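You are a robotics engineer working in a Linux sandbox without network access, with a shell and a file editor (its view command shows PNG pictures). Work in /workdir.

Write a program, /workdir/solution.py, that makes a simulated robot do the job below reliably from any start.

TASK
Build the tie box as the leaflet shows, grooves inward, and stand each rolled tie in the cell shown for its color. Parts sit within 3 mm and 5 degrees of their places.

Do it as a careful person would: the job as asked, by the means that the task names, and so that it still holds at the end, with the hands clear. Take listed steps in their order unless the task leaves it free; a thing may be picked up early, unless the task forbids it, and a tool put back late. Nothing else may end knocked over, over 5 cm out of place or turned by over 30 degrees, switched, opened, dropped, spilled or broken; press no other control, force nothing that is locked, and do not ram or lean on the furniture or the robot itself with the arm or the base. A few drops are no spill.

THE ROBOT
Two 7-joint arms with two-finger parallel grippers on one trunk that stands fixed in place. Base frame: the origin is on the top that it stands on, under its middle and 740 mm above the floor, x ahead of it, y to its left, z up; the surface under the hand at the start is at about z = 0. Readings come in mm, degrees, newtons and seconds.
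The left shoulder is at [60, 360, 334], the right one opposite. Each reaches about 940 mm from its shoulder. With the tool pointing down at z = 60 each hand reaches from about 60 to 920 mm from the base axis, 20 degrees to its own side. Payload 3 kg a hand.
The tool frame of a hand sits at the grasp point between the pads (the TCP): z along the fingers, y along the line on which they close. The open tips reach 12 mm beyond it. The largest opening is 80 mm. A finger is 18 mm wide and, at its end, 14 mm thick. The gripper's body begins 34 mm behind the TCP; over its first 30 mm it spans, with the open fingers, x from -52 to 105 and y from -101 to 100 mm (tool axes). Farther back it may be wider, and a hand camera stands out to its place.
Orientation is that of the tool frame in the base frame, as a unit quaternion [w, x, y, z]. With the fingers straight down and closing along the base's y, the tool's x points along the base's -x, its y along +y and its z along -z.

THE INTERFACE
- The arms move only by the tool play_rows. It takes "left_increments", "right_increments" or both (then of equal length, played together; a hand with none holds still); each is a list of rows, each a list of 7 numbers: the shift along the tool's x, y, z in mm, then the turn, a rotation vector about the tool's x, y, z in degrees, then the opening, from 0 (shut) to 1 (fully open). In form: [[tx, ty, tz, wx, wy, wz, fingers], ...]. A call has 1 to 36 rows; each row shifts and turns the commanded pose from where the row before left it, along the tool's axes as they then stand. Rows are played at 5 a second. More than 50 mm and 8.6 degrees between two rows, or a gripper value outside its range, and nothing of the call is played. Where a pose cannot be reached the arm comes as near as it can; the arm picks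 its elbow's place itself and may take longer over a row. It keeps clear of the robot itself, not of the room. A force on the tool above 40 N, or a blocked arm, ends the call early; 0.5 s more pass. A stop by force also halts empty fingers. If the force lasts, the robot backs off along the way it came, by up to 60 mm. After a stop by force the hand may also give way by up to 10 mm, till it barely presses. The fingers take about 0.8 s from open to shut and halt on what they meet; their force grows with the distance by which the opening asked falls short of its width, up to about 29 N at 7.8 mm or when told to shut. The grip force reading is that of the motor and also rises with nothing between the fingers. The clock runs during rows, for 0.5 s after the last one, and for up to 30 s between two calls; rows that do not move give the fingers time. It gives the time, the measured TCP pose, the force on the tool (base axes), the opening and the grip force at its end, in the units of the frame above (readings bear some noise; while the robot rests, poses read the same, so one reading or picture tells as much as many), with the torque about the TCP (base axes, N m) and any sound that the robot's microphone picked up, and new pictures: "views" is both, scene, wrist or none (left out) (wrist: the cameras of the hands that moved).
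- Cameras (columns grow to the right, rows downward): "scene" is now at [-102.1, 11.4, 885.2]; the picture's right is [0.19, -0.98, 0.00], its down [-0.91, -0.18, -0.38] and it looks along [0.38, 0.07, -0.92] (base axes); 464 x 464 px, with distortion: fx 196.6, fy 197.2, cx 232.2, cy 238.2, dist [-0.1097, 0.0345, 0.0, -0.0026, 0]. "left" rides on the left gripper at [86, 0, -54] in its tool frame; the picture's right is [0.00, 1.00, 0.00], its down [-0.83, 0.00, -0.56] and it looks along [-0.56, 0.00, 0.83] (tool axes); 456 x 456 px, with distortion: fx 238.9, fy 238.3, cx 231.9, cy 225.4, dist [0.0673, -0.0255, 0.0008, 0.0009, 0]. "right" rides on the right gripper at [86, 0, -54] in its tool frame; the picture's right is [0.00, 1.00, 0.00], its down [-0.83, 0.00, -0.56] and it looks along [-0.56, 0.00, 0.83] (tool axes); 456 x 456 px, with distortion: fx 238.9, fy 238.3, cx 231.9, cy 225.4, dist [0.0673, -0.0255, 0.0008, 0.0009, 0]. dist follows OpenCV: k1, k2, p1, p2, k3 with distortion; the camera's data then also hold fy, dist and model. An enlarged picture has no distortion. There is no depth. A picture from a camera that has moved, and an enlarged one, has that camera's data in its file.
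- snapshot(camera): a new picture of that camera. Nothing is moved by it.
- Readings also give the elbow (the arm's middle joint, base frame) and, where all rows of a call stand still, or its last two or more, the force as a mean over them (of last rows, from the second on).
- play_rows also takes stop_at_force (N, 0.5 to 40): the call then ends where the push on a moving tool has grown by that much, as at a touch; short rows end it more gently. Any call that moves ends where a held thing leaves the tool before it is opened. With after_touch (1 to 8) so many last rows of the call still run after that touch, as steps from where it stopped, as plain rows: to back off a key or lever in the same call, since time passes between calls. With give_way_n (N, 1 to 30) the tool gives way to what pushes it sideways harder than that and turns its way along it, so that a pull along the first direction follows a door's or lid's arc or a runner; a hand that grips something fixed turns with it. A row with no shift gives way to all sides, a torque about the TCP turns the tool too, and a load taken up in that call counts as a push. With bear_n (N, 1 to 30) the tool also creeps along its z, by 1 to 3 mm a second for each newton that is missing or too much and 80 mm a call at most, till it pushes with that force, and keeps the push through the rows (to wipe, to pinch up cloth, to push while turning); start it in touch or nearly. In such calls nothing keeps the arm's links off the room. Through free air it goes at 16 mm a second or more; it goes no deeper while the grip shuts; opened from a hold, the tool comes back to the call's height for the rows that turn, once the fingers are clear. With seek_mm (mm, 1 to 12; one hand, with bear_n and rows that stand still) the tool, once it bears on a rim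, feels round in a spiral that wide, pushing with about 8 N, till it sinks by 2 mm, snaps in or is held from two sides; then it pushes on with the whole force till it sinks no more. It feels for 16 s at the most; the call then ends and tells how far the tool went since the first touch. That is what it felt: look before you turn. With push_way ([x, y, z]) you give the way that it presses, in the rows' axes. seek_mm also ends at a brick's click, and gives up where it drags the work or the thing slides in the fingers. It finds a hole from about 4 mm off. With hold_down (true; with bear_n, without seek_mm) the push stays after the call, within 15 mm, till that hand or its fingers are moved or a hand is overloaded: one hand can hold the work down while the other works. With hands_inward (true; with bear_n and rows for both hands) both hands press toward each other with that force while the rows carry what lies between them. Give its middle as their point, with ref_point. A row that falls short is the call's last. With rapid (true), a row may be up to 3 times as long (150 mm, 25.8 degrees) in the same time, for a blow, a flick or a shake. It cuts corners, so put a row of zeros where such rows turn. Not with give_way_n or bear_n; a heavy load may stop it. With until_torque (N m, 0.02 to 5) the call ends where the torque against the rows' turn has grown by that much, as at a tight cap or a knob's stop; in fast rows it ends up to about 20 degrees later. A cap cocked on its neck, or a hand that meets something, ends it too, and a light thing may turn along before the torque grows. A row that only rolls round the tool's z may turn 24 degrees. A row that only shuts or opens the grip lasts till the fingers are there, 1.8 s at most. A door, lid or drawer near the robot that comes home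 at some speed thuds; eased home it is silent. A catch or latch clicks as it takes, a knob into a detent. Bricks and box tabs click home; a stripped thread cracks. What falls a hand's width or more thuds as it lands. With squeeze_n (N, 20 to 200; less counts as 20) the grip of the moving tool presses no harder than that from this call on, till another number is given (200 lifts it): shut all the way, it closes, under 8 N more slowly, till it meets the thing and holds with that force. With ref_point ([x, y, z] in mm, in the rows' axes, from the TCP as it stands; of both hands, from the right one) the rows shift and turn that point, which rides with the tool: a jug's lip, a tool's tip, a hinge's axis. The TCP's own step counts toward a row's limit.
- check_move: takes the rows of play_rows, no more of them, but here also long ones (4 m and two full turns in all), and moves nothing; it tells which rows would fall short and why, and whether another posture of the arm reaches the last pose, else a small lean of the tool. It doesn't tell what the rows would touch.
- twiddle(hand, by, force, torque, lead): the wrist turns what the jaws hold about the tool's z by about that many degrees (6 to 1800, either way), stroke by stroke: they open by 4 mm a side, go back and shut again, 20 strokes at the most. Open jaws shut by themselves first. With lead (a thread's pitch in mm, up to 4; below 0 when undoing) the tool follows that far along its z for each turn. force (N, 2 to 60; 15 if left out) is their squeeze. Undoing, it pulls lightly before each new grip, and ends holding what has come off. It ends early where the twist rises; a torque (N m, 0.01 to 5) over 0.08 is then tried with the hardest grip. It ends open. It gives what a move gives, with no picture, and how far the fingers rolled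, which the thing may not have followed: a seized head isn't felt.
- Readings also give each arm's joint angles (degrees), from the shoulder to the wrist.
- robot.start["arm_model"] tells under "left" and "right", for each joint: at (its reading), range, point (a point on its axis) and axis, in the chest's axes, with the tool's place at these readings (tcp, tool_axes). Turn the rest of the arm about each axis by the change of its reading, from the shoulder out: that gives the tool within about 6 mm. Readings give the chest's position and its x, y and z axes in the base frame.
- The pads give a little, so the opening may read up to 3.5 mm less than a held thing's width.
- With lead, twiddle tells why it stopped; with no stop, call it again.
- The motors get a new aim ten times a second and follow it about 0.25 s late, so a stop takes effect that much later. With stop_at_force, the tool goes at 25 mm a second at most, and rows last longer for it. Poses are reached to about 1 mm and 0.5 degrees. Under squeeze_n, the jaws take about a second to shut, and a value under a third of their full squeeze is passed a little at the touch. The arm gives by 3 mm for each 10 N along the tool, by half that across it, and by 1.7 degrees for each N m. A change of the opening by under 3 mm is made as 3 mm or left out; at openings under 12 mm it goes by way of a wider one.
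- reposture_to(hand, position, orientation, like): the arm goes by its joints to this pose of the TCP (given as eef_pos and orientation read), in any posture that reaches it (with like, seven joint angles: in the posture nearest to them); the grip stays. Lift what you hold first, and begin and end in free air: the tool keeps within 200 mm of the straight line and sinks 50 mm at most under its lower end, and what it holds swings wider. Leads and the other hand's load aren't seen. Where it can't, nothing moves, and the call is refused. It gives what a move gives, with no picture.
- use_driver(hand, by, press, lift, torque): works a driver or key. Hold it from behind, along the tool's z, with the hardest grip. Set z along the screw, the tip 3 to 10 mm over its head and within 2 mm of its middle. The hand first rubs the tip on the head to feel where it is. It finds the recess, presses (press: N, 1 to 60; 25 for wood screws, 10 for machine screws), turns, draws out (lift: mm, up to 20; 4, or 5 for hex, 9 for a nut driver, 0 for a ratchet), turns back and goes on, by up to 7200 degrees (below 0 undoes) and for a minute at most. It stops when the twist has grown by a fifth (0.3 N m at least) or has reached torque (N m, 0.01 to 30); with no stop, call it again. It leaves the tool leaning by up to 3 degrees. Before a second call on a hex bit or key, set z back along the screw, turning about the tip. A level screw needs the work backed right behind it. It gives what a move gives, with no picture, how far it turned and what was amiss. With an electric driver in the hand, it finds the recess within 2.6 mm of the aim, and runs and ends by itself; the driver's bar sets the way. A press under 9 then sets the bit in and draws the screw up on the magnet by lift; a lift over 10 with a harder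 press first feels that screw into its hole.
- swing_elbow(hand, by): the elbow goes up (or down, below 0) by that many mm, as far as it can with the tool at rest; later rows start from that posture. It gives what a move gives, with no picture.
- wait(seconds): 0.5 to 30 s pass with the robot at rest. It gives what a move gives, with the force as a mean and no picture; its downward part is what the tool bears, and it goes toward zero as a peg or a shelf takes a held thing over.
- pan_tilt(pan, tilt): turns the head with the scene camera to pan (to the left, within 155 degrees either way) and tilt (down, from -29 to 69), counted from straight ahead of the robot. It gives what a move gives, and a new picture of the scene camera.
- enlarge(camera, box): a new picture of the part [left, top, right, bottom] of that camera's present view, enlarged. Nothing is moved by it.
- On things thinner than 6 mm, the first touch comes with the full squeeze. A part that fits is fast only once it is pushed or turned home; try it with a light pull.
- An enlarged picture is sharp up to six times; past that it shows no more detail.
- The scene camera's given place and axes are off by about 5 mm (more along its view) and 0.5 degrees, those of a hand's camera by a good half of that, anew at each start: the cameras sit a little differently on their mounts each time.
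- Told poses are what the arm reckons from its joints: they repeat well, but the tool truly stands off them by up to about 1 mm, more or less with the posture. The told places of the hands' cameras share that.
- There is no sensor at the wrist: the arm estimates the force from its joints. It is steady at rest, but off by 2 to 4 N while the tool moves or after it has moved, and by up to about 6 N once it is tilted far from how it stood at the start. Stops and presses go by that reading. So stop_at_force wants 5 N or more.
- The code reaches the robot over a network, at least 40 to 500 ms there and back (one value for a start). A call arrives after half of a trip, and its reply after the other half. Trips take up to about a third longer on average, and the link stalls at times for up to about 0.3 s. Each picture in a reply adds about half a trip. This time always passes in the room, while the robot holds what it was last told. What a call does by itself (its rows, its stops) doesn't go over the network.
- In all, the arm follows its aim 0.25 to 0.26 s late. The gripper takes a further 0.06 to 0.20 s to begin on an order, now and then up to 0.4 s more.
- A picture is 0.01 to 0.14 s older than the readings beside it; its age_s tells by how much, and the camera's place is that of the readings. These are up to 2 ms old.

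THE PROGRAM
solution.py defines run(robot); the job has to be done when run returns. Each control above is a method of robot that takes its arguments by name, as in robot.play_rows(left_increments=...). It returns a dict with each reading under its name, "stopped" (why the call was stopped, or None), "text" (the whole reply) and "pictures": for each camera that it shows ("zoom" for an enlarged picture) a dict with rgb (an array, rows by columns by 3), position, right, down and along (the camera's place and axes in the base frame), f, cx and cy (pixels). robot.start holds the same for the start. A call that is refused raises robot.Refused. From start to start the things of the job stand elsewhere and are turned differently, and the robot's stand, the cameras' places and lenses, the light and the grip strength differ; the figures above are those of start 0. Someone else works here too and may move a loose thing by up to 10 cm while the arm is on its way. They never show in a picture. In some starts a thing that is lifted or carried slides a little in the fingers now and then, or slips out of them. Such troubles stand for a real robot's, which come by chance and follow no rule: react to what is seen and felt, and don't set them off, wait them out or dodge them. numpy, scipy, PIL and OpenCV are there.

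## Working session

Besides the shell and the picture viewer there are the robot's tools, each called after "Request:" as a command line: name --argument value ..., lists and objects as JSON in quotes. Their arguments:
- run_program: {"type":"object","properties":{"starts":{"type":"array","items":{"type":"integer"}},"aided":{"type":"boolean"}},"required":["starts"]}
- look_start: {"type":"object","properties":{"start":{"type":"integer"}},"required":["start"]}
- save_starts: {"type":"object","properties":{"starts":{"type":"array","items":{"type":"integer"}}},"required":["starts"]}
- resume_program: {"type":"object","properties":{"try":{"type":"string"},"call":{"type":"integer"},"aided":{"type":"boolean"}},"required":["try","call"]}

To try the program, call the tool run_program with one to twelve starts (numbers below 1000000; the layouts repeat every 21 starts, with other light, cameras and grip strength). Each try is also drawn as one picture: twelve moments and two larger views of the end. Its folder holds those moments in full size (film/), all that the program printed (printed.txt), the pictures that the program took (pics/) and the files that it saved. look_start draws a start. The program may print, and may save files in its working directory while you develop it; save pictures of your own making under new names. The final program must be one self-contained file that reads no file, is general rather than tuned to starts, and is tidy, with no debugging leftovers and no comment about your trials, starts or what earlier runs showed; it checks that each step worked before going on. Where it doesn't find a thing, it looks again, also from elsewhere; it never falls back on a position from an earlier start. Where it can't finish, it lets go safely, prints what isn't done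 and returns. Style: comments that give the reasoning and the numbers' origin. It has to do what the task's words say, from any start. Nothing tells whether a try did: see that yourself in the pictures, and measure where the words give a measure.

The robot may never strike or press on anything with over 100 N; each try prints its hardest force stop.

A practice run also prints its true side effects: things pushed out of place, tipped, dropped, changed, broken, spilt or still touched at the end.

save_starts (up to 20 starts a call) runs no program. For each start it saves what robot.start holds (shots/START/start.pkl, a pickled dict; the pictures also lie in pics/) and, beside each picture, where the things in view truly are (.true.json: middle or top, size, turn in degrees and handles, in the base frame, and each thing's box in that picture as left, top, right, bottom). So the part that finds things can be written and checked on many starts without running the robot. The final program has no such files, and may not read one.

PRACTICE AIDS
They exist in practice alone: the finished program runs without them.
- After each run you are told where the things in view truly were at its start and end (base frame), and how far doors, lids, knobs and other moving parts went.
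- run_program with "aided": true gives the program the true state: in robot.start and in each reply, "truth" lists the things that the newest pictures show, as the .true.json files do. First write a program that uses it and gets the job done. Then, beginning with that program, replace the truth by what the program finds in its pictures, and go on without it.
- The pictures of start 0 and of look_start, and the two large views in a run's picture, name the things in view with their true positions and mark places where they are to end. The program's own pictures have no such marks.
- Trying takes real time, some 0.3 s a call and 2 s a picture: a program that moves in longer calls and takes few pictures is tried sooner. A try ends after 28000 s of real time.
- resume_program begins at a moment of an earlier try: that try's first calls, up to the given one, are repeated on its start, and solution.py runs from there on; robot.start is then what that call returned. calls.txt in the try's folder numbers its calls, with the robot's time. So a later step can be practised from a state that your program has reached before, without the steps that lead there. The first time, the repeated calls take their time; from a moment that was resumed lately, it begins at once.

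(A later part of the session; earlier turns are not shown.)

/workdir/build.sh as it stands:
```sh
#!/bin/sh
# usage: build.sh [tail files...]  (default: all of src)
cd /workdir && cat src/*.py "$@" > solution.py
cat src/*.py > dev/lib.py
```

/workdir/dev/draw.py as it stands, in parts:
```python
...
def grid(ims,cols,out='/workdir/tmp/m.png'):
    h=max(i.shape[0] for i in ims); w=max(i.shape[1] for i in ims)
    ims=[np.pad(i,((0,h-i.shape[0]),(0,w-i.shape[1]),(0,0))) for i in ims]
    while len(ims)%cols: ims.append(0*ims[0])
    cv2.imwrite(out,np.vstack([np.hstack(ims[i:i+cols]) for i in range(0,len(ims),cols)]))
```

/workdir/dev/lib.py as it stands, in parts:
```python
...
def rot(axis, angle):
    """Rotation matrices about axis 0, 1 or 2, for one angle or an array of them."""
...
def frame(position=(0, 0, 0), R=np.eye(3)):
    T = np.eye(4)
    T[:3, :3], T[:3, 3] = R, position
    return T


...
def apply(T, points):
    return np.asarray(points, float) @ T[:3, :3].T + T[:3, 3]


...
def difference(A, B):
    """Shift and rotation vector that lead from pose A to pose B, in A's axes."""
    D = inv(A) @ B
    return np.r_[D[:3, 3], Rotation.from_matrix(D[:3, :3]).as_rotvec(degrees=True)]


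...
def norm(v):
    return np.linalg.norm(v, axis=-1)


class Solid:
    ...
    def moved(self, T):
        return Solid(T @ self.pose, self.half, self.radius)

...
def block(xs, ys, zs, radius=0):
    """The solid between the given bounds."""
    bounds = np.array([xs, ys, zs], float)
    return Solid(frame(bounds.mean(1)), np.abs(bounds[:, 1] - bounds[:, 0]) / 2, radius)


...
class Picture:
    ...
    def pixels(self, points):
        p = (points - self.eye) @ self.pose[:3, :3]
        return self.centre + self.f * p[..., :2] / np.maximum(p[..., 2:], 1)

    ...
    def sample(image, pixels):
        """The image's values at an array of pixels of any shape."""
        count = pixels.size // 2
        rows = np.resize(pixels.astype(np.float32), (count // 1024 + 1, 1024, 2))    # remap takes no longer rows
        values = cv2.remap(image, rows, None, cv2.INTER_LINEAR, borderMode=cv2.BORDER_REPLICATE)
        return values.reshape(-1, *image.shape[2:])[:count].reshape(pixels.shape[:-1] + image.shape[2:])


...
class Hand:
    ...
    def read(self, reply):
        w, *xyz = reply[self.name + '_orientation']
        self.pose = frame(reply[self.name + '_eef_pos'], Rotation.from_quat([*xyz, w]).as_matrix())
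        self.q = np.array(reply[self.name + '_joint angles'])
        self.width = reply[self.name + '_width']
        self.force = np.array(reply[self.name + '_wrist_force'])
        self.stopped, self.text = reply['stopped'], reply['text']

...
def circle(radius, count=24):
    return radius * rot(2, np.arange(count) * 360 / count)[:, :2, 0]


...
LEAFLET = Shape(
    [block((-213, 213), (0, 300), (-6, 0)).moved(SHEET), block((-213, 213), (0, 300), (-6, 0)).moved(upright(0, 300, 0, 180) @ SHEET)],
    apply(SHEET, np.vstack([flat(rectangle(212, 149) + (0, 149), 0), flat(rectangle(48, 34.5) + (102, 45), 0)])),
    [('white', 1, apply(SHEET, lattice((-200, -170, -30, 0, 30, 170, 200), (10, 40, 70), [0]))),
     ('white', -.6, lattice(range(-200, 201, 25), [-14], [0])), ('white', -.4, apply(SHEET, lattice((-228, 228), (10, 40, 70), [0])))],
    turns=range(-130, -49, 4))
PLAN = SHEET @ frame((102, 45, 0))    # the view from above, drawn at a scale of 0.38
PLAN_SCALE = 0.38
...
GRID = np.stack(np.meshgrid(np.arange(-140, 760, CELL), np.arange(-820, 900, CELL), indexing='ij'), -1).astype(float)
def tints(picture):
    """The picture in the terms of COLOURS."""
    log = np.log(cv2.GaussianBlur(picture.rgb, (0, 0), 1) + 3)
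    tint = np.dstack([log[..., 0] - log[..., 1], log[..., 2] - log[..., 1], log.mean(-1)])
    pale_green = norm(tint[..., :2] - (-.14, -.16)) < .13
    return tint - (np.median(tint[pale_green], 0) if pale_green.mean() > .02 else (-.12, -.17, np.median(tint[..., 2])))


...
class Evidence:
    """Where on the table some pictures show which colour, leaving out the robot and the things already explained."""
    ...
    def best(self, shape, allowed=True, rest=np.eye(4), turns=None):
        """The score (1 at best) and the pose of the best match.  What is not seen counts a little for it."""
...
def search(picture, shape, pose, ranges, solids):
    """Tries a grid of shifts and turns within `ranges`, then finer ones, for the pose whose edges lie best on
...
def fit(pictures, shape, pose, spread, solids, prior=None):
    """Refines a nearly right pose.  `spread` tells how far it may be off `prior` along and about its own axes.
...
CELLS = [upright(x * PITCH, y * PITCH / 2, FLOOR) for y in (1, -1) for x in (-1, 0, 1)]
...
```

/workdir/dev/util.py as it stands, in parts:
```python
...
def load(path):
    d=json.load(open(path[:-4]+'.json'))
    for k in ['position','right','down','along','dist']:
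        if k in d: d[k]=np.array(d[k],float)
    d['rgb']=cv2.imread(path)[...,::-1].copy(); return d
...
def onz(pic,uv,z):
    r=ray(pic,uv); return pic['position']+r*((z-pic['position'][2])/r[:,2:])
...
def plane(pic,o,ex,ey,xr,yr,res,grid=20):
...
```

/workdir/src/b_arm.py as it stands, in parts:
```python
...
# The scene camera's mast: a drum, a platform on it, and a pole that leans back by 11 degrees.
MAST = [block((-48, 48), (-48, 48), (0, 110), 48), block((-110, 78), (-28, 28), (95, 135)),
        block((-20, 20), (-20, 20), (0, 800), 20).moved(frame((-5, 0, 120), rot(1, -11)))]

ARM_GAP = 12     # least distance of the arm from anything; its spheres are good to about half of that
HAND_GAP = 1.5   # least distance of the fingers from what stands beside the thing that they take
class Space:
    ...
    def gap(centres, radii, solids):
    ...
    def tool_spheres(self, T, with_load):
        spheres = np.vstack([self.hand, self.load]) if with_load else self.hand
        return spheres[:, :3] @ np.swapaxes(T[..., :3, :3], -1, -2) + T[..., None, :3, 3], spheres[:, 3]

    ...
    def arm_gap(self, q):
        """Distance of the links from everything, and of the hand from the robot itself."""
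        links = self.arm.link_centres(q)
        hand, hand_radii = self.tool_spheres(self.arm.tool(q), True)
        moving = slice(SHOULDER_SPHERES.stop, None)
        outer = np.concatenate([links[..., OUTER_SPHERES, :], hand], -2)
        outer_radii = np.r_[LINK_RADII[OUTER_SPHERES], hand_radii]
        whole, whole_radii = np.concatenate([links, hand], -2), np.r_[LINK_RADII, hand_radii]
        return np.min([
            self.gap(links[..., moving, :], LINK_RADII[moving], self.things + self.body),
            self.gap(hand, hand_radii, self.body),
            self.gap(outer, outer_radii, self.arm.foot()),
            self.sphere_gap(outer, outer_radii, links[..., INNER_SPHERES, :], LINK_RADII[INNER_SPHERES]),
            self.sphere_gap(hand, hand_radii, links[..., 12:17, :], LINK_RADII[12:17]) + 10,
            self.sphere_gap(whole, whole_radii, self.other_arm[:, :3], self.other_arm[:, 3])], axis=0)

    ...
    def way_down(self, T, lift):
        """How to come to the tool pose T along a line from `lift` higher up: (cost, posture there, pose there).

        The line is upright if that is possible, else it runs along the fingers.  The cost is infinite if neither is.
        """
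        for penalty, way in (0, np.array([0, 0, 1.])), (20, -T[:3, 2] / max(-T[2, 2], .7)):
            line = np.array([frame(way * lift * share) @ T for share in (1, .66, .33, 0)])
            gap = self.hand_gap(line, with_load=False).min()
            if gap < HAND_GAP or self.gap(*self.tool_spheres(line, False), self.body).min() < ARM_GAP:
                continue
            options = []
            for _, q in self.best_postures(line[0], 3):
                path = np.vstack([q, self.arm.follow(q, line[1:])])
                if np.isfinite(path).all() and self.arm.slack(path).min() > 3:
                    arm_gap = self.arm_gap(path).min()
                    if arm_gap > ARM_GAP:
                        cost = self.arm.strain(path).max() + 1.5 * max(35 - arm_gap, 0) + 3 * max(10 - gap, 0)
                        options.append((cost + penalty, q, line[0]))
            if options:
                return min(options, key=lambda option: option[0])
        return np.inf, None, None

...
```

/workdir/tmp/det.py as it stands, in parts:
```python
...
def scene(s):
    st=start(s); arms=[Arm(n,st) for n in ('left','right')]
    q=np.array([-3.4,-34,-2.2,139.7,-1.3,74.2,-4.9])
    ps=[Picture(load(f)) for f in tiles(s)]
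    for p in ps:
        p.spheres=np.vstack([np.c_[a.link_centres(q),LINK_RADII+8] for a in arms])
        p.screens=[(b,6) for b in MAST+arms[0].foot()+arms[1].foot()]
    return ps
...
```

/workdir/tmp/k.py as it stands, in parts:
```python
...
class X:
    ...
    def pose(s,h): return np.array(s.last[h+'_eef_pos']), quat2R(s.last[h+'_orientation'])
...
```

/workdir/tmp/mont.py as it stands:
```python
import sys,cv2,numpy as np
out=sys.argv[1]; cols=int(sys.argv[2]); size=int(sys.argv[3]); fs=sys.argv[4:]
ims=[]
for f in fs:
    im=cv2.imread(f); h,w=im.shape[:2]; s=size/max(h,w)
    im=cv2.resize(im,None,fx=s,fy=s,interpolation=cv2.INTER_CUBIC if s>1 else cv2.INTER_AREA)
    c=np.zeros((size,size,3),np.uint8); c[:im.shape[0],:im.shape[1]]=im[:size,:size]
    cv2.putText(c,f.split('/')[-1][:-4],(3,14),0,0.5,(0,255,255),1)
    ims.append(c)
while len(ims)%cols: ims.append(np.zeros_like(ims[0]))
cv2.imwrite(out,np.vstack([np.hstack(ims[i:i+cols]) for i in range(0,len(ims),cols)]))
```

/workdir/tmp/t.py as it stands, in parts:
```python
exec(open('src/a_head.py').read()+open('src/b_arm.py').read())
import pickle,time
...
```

View /workdir/tmp/m.png

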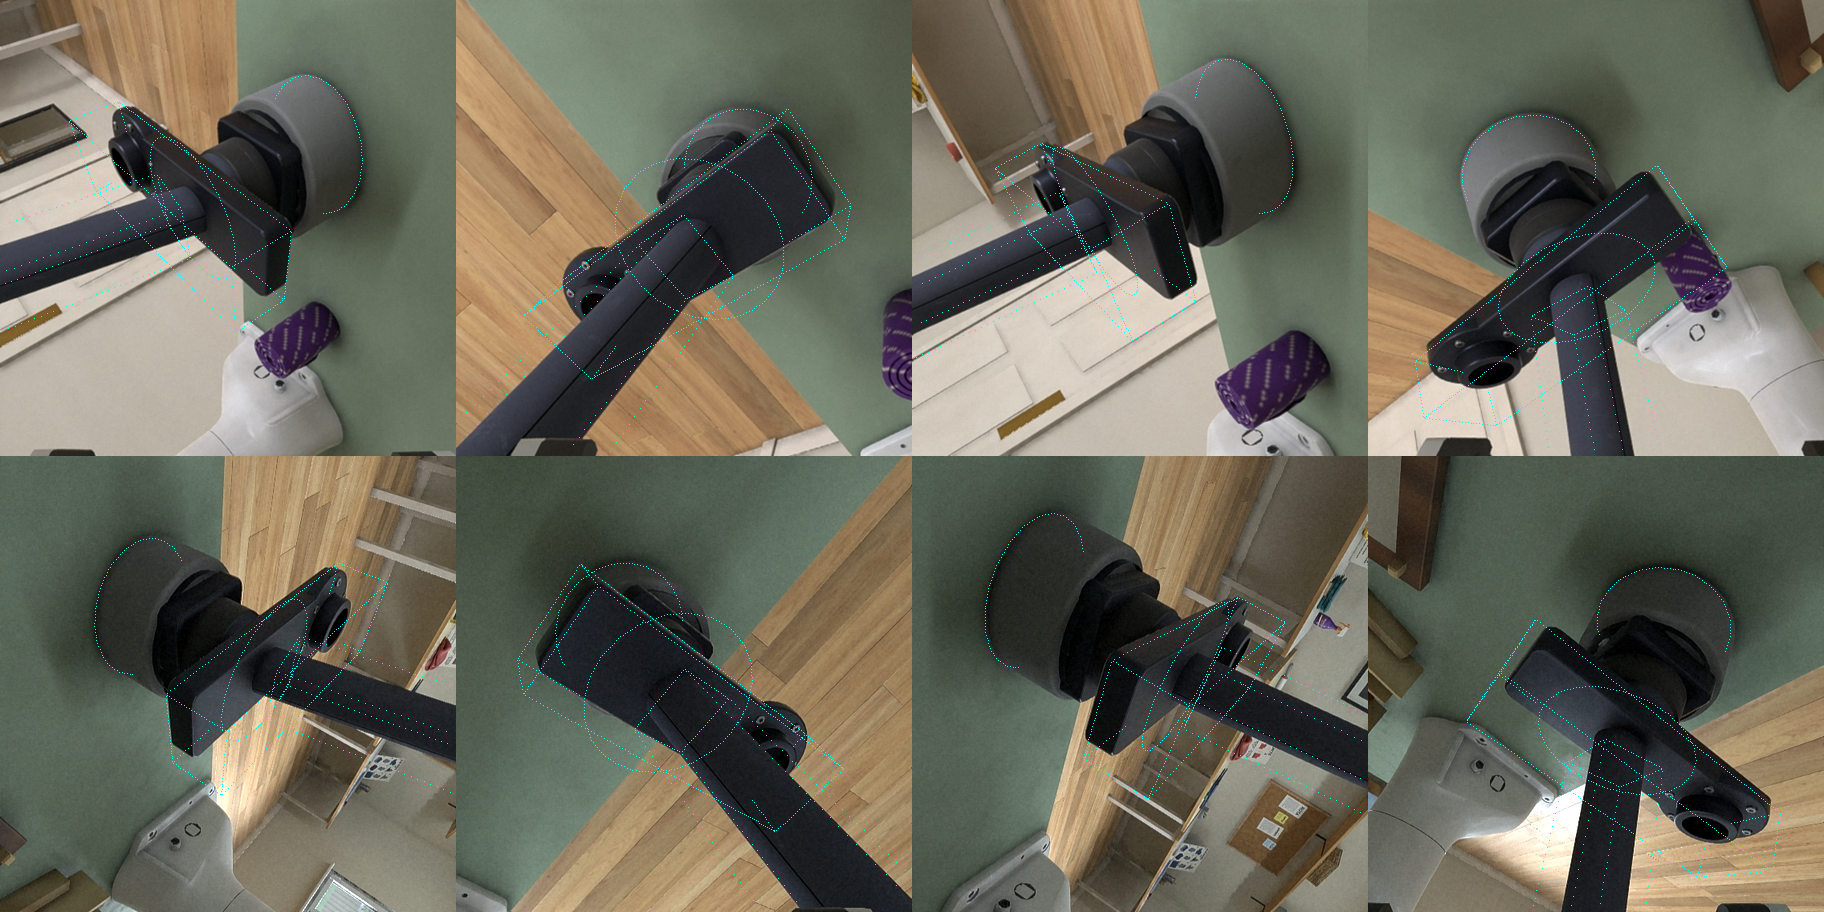

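```bash
cd /workdir && cat > tmp/mast2.py <<'E'
import sys; sys.path.insert(0,'dev')
from util import *
P={n:load(f'runs/011_start9/pics/{n:03d}_zoom.png') for n in (69,72,74,77,82,89,92,95,97,102)}
for n,p in P.items(): print(n,p['position'],p['along'])
for z in (105,110,115,120,125): print(z,onz(P[72],[(320,132),(376,208)],z).ravel(),onz(P[92],[(134,132),(82,204)],z).ravel(),onz(P[95],[(198,202),(173,279)],z).ravel(),onz(P[74],[(248,212),(259,297)],z).ravel())
for z in (90,95,100,105): print(z,onz(P[95],[(223,224),(198,296)],z).ravel(),onz(P[74],[(268,200),(284,283)],z).ravel())
E
python tmp/mast2.py; python tmp/mont.py tmp/m.png 3 456 runs/011_start9/pics/012_zoom.png runs/011_start9/pics/024_zoom.png runs/011_start9/pics/040_zoom.png
```

```text
69 [258.   -0.9 229.2] [-0.84 -0.23 -0.49]
72 [190.2 166.6 211.2] [-0.45 -0.84 -0.31]
74 [142.1  42.6 327. ] [-0.49 -0.36 -0.8 ]
77 [251.  116.1 171.9] [-0.74 -0.66 -0.14]
82 [ 81.9 181.1 254.2] [-0.27 -0.84 -0.47]
89 [256.8  -0.6 229.1] [-0.74 -0.12 -0.66]
92 [ 189.1 -167.4  210.4] [-0.45  0.84 -0.31]
95 [141.2 -43.6 327.1] [-0.49  0.35 -0.8 ]
97 [ 250.3 -116.1  171.1] [-0.74  0.66 -0.14]
102 [  80.3 -182.4  253.2] [-0.26  0.84 -0.47]
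105 [100.24  94.05 105.   130.19  79.76 105.  ] [ 98.94 -94.29 105.   127.32 -80.3  105.  ] [ 18.98 -12.07 105.    -0.13  33.05 105.  ] [ 18.98  12.79 105.   -10.94 -31.07 105.  ]
110 [104.48  97.46 110.   133.01  83.85 110.  ] [103.22 -97.76 110.   130.25 -84.43 110.  ] [ 21.73 -12.78 110.     3.05  31.33 110.  ] [ 21.75  13.46 110.    -7.49 -29.41 110.  ]
115 [108.71 100.88 115.   135.84  87.93 115.  ] [ 107.49 -101.23  115.    133.18  -88.57  115.  ] [ 24.49 -13.49 115.     6.23  29.6  115.  ] [ 24.52  14.13 115.    -4.04 -27.75 115.  ]
120 [112.95 104.3  120.   138.66  92.02 120.  ] [ 111.77 -104.7   120.    136.11  -92.7   120.  ] [ 27.24 -14.2  120.     9.41  27.88 120.  ] [ 27.3   14.81 120.    -0.6  -26.09 120.  ]
125 [117.18 107.71 125.   141.49  96.11 125.  ] [ 116.05 -108.16  125.    139.04  -96.83  125.  ] [ 29.99 -14.91 125.    12.59  26.15 125.  ] [ 30.07  15.48 125.     2.85 -24.43 125.  ]
90 [-12.08  -7.76  90.   -33.24  39.97  90.  ] [ 25.16   9.85  90.    -0.47 -36.23  90.  ]
95 [ -8.85  -8.52  95.   -29.56  38.21  95.  ] [ 27.62  10.54  95.     2.54 -34.57  95.  ]
100 [ -5.62  -9.28 100.   -25.88  36.44 100.  ] [ 30.09  11.23 100.     5.54 -32.91 100.  ]
105 [ -2.38 -10.03 105.   -22.2   34.68 105.  ] [ 32.56  11.92 105.     8.55 -31.24 105.  ]
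```

View /workdir/tmp/m.png

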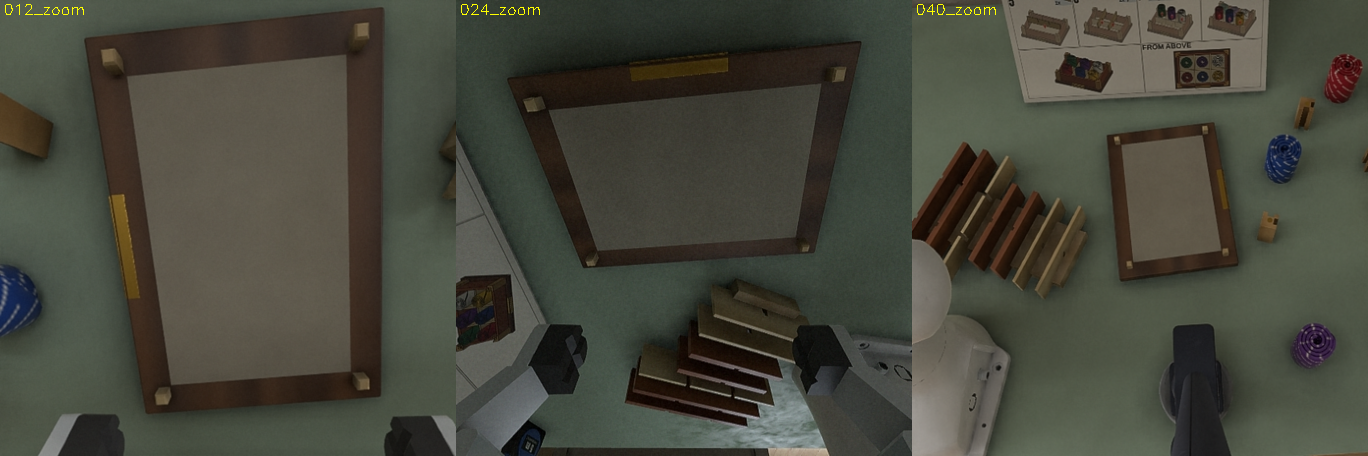

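```bash
cd /workdir && cat > tmp/mast2.py <<'E'
import sys; sys.path.insert(0,'dev')
from util import *
P={n:load(f'runs/011_start9/pics/{n:03d}_zoom.png') for n in (69,72,74,77,82,89,92,95,97,102)}
for z in (105,110,115,120,125): print(z,onz(P[74],[(320,132),(376,208)],z).ravel(),onz(P[95],[(134,132),(82,204)],z).ravel(),onz(P[92],[(198,202),(173,279)],z).ravel(),onz(P[72],[(248,212),(259,297)],z).ravel())
for z in (90,95,100,105): print(z,onz(P[92],[(223,224),(198,296)],z).ravel(),onz(P[72],[(268,200),(284,283)],z).ravel())
ims=[plane(P[n],(0,0,0),(1,0,0),(0,0,1),(-120,100),(0,200),.5) for n in (82,102,77,97)]
cv2.imwrite('tmp/m.png',np.hstack(ims))
E
python tmp/mast2.py
```

```text
105 [ 74.92  23.55 105.    76.87 -21.22 105.  ] [ 69.97 -21.75 105.    71.15  22.03 105.  ] [ 63.9  -45.81 105.    86.07  -7.61 105.  ] [ 60.18  37.68 105.    70.7  -20.43 105.  ]
110 [ 76.43  23.98 110.    78.34 -19.79 110.  ] [ 71.58 -22.24 110.    72.72  20.55 110.  ] [ 69.84 -51.58 110.    90.96 -15.19 110.  ] [ 66.3   43.75 110.    76.33 -11.63 110.  ]
115 [ 77.95  24.41 115.    79.8  -18.35 115.  ] [ 73.18 -22.73 115.    74.3   19.07 115.  ] [ 75.78 -57.35 115.    95.85 -22.77 115.  ] [ 72.42  49.82 115.    81.95  -2.82 115.  ]
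120 [ 79.46  24.84 120.    81.27 -16.91 120.  ] [ 74.78 -23.22 120.    75.88  17.59 120.  ] [ 81.72 -63.12 120.   100.74 -30.35 120.  ] [ 78.54  55.89 120.    87.58   5.99 120.  ]
125 [ 80.97  25.27 125.    82.74 -15.47 125.  ] [ 76.39 -23.72 125.    77.45  16.12 125.  ] [ 87.66 -68.88 125.   105.62 -37.93 125.  ] [ 84.67  61.96 125.    93.2   14.79 125.  ]
90 [19.9   3.47 90.   46.65 54.48 90.  ] [ 58.81  36.92  90.    76.88 -12.9   90.  ]
95 [26.93 -3.63 95.   52.56 45.26 95.  ] [64.23 42.27 95.   81.55 -5.5  95.  ]
100 [ 33.95 -10.72 100.    58.48  36.05 100.  ] [ 69.65  47.62 100.    86.23   1.91 100.  ]
105 [ 40.98 -17.82 105.    64.39  26.84 105.  ] [ 75.07  52.97 105.    90.9    9.31 105.  ]
```

View /workdir/tmp/m.png

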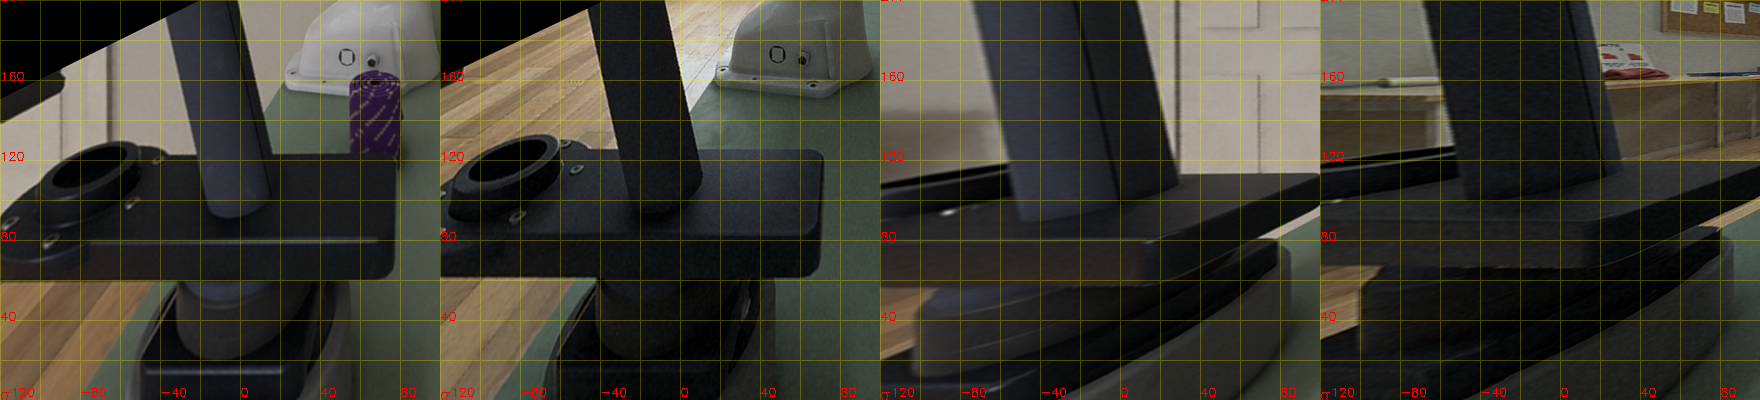

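```bash
cd /workdir && python - <<'E'
import re
p='src/b_arm.py'; s=open(p).read()
a=s.index('MAST = ['); b=s.index('ARM_GAP = 12')
s=s[:a]+'''MAST = [block((-48, 48), (-48, 48), (0, 60), 48), block((-36, 36), (-36, 36), (0, 88), 20),
        block((-110, 74), (-23, 23), (86, 106)),
        block((-17, 17), (-17, 17), (0, 800), 12).moved(frame((-2, 0, 104), rot(1, -11)))]

'''+s[b:]
s=s.replace("self.gap(hand, hand_radii, self.body),\n","self.gap(hand, hand_radii, self.body) + 6,    # the hand's shape is known better\n")
s=s.replace("            if gap < HAND_GAP or self.gap(*self.tool_spheres(line, False), self.body).min() < ARM_GAP:\n","            if gap < HAND_GAP or self.gap(*self.tool_spheres(line, False), self.body).min() + 6 < ARM_GAP:\n")
open(p,'w').write(s)
E
./build.sh; export OMP_NUM_THREADS=1; (python tmp/feas.py 3 8 14 7 > tmp/fa.txt &  python tmp/feas.py 15 17 19 16 > tmp/fb.txt; wait); cat tmp/fa.txt tmp/fb.txt; cat tmp/feas2.py
```

```text
3 cp:r8,r0,r38/30°,l54 lw:l107/30°,l75/20° sw:l83/30°@-22,l136/10° ld:l67/30° cd:l79/30°@29,l80/30°@-27 gg:r23/20° pp:r13 ww:r15 rr:r50/30° bb:r48/20° yy:r15 35s
8 cp:r3,l1,r52/20°,l34/20° lw:l52,l97/-10°@-30 sw:l107/30°@34,l42/10° ld:l45/30° cd:r47,l46/30°@-27 gg:l48/20° pp:l32/30° ww:r16 rr:r17 bb:r23/20° yy:r15 33s
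14 cp:r59/30°,r1,l45/20°,r34/20° lw:l91/30°,l64/20° sw:l176,l73/10° ld:l50/30° cd:l98/30°@29,l82/30°@29 gg:l40/30° pp:l25/20° ww:r15 rr:r27/20° bb:l66/30° yy:r18 32s
7 cp:r5,r1,l34/30°,-- lw:l174/50°,l101/20° sw:l208,l77/30°@-22 ld:l105/10°@-34 cd:l93/30°@-29,l107/30°@29 gg:l58/40° pp:l53/40° ww:r19/10° rr:r77/30° bb:r35/-10° yy:r24 46s
15 cp:r42/30°,r6,l7,r56/10° lw:l104/30°,l61/20°@30 sw:l102,l126/30°@22 ld:l75/30° cd:r128/30°@29,r124/30°@-29 gg:r16 pp:r15/10° ww:r19/10° rr:r23 bb:r13 yy:r31/30° 39s
17 cp:l0,r47,l8,r7 lw:l80/30°,l46 sw:l77/20°,l109/20° ld:l44/30° cd:r54@-27,r63@-27 gg:l58/40° pp:r13 ww:l15 rr:l36/30° bb:r13 yy:r19/10° 26s
19 cp:l66/-18°,l54/30°,r29/20°,r1 lw:l96/30°,l43/10° sw:l101/20°,l48/20° ld:l47/30° cd:l46/30°@-27,l45/30°@-27 gg:r15 pp:l17/10° ww:r24/20° rr:r20/10° bb:r56/20° yy:r15 29s
16 cp:r0,r17/10°,l39/30°,-- lw:l247/-10°@58,l98/10°@-30 sw:l89/30°@-22,l195/30°@-34 ld:l133/-10°@34 cd:l126/30°@29,l102/30°@-29 gg:r25/10° pp:r99/-18° ww:r122/50° rr:r15 bb:r27 yy:r64/20° 46s
import sys; sys.path.insert(0,'tmp')
from feas import *
for s in (3,7,8,14,15,16,17,19):
    t=world(s); base=[x for x in t.things if x.name=='base'][0]; tg=[base.pose@T for T in STEPS[0][1]]
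    for p in [x for x in t.things if x.name=='corner post']:
        ms=t.plan(p,tg)
        if all(m.hand for m in ms): continue
        print(s,p.pose[:2,3],round(yaw_of(p.pose)),[desc(m) for m in ms])
        if any(m.hand for m in ms): continue
        print('    near',[(o.name,o.pose[:2,3].round()) for o in t.things if o is not p and min(x.distance(p.pose[:3,3]+(0,0,40)) for x in o.solids)<70])
        for h in t.hands:
            sp=t.space(h,38,[p]); res=[]
            for c,g in grips(POST):
                T=p.pose@g; hg=sp.hand_gap(T[None]).min(); bg=sp.gap(*sp.tool_spheres(T[None],False),sp.body).min()
                q=h.arm.postures(T); ag=sp.arm_gap(q).max() if len(q) else -99
                res.append((min(hg,bg-10,ag-10),f'y{yaw_of(g):.0f} l{np.degrees(np.arcsin(g[2,0])):.0f} h{hg:.0f} b{bg:.0f} a{ag:.0f} c{sp.way_down(T,55)[0]:.0f}'))
            print('    ',h.name,[r[1] for r in sorted(res)[::-1][:4]])
```

```bash
cd /workdir && cat tmp/det.py | head -40; python - <<'E'
import pickle
L=pickle.load(open('dev/layouts.pkl','rb')); print(L[0].keys())
E
```

```text
import sys,time; sys.path.insert(0,'dev')
from util import *; from truth import *; from draw import *
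def scene(s):
    st=start(s); arms=[Arm(n,st) for n in ('left','right')]
    q=np.array([-3.4,-34,-2.2,139.7,-1.3,74.2,-4.9])
    ps=[Picture(load(f)) for f in tiles(s)]
    for p in ps:
        p.spheres=np.vstack([np.c_[a.link_centres(q),LINK_RADII+8] for a in arms])
        p.screens=[(b,6) for b in MAST+arms[0].foot()+arms[1].foot()]
    return ps
if __name__=='__main__':
  ims=[]
  for s in map(int,sys.argv[1:]):
    t0=time.time()
    ps=scene(s); ev=Evidence(ps); things=[]; out=[]; tr=truth(s)
    like,seen=ev.level('table',0); g=cv2.blur(like,(9,9))>.8
    ys=GRID[0,:,1][g.sum(0)>25]; xs=GRID[:,0,0][g.sum(1)>25]
    on=(GRID[...,0]>xs[0])&(GRID[...,0]<xs[-1])&(GRID[...,1]>ys[0])&(GRID[...,1]<ys[-1])
    out.append(f'x{xs[0]:.0f}..{xs[-1]:.0f} y{ys[0]:.0f}..{ys[-1]:.0f}')
    for name,shape in [('leaf',LEAFLET),('base',BASE),('rack',RACK),('can',CAN)]+list(TIES.items())+[('post',POST)]*5:
        al=on&(GRID[...,0]>xs[-1]-90) if name=='can' else on
        sc,T=ev.best(shape,al)
        key={'rack':'short wall'}.get(name,name)
        c=[np.hypot(*(np.array(t['centre'][:2])-apply(T,(0,0,0))[:2])) for t in tr if key in t['name']]
        out.append(f'{name[:3]} {sc:.2f}'+(f'({min(c):.0f})' if c else ''))
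        if sc>.5 or name in ("can","rack"):
            th=Thing(name,shape,T); things.append(th); ev.explain([b.moved(T) for b in shape.blocks])
    print(s,*out,f'{time.time()-t0:.0f}s')
    ims+=[draw(p,things,1) for p in ps[::-1]]
  grid(ims[:12],3)
dict_keys(['things', 'right', 'back'])
```

```bash
cd /workdir && cat > tmp/leaf.py <<'E'
import sys,time; sys.path.insert(0,'tmp')
from det import *
ims=[]; allc=[]
for s in range(20):
    ps=scene(s); ev=Evidence(ps)
    sc,T=ev.best(LEAFLET,GRID[...,0]>300)
    p=max(ps,key=lambda p:-norm(p.pixels(apply(T@PLAN,(0,0,0)))-228))
    _,U=search(p,LEAFLET,T,(14,14,0,0,0,4),[]); U,sh,ln=fit([p],LEAFLET,U,(8,8,6,1,1,3),[])
    pts=np.array([apply(U@PLAN,PLAN_SCALE*np.c_[circle(14,12)+c[:2,3],np.zeros(12)]) for c in CELLS])
    t=np.median(p.sample(tints(p).astype(np.float32),p.pixels(pts)),1); allc.append(t)
    print(s,round(sc,2),round(sh,2),difference(T,U))
    d=dict(rgb=p.rgb.astype(np.uint8),position=p.eye,right=p.pose[:3,0],down=p.pose[:3,1],along=p.pose[:3,2],f=p.f,cx=p.centre[0],cy=p.centre[1])
    F=U@PLAN; im=plane(d,F[:3,3],F[:3,0],F[:3,1],(-70,70),(-55,55),.5,0)
    for c in CELLS: cv2.circle(im,(int(140+2*.38*c[0,3]),int(110-2*.38*c[1,3])),10,(255,255,0),1)
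    ims.append(im)
allc=np.array(allc); print(allc.mean(0)); print(allc.std(0))
grid(ims,5)
E
python tmp/leaf.py
```

```text
0 0.99 0.99 [-3.85 -8.17  9.89 -0.02  0.14 -1.7 ]
1 1.0 0.98 [-1.78 -2.57  5.34  0.    0.02  0.82]
2 0.99 0.99 [-7.31  0.73  1.23 -0.39  0.38 -1.07]
3 0.99 1.0 [-8.07  4.07 -4.62 -0.63 -0.12 -1.71]
4 1.0 1.0 [ 1.12  5.85 -9.96 -0.49 -0.67  0.21]
5 1.0 1.0 [-2.57  0.6   2.1  -0.09  0.24  0.47]
6 0.99 1.0 [-1.35 -0.06 -1.01 -0.25 -0.36 -2.13]
7 1.0 1.0 [ -2.64  10.21 -13.16  -0.55   0.31   0.11]
8 1.0 1.0 [-3.9  -1.36 -2.44 -0.63 -0.36  1.72]
9 1.0 1.0 [-3.04  5.96 -7.59 -1.24 -0.31  0.79]
10 1.0 1.0 [ 4.23 -0.53  2.59 -0.52 -0.01  0.78]
11 0.99 1.0 [-1.37  5.46 -5.4  -0.86 -0.96  1.16]
12 1.0 1.0 [-5.28  2.07  0.39 -0.33 -0.69 -1.37]
13 0.93 0.99 [ 7.44  2.29 -4.33 -0.12  0.22  1.99]
14 1.0 1.0 [-1.42  3.86 -1.78 -0.75  0.23  0.42]
15 0.99 0.99 [-2.97 -0.16 -1.38 -0.4   0.03  2.26]
16 0.87 1.0 [-8.03  2.08  0.67 -0.41 -0.16 -0.16]
17 1.0 1.0 [-3.76  1.27 -0.19 -0.82  0.07  0.74]
18 1.0 1.0 [ 1.15 -0.21  0.54 -0.58  0.33  1.01]
19 1.0 1.0 [-2.18  2.12 -1.52 -0.71 -0.25 -0.81]
[[-0.05 -0.11 -1.08]
 [ 0.3   0.32 -0.98]
 [ 0.15  0.03 -0.46]
 [ 0.56  0.05 -1.  ]
 [ 0.08  0.28 -1.03]
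 [ 0.3  -0.4  -0.74]]
[[0.03 0.02 0.08]
 [0.02 0.03 0.08]
 [0.01 0.01 0.08]
 [0.04 0.02 0.08]
 [0.02 0.03 0.09]
 [0.01 0.03 0.07]]
```

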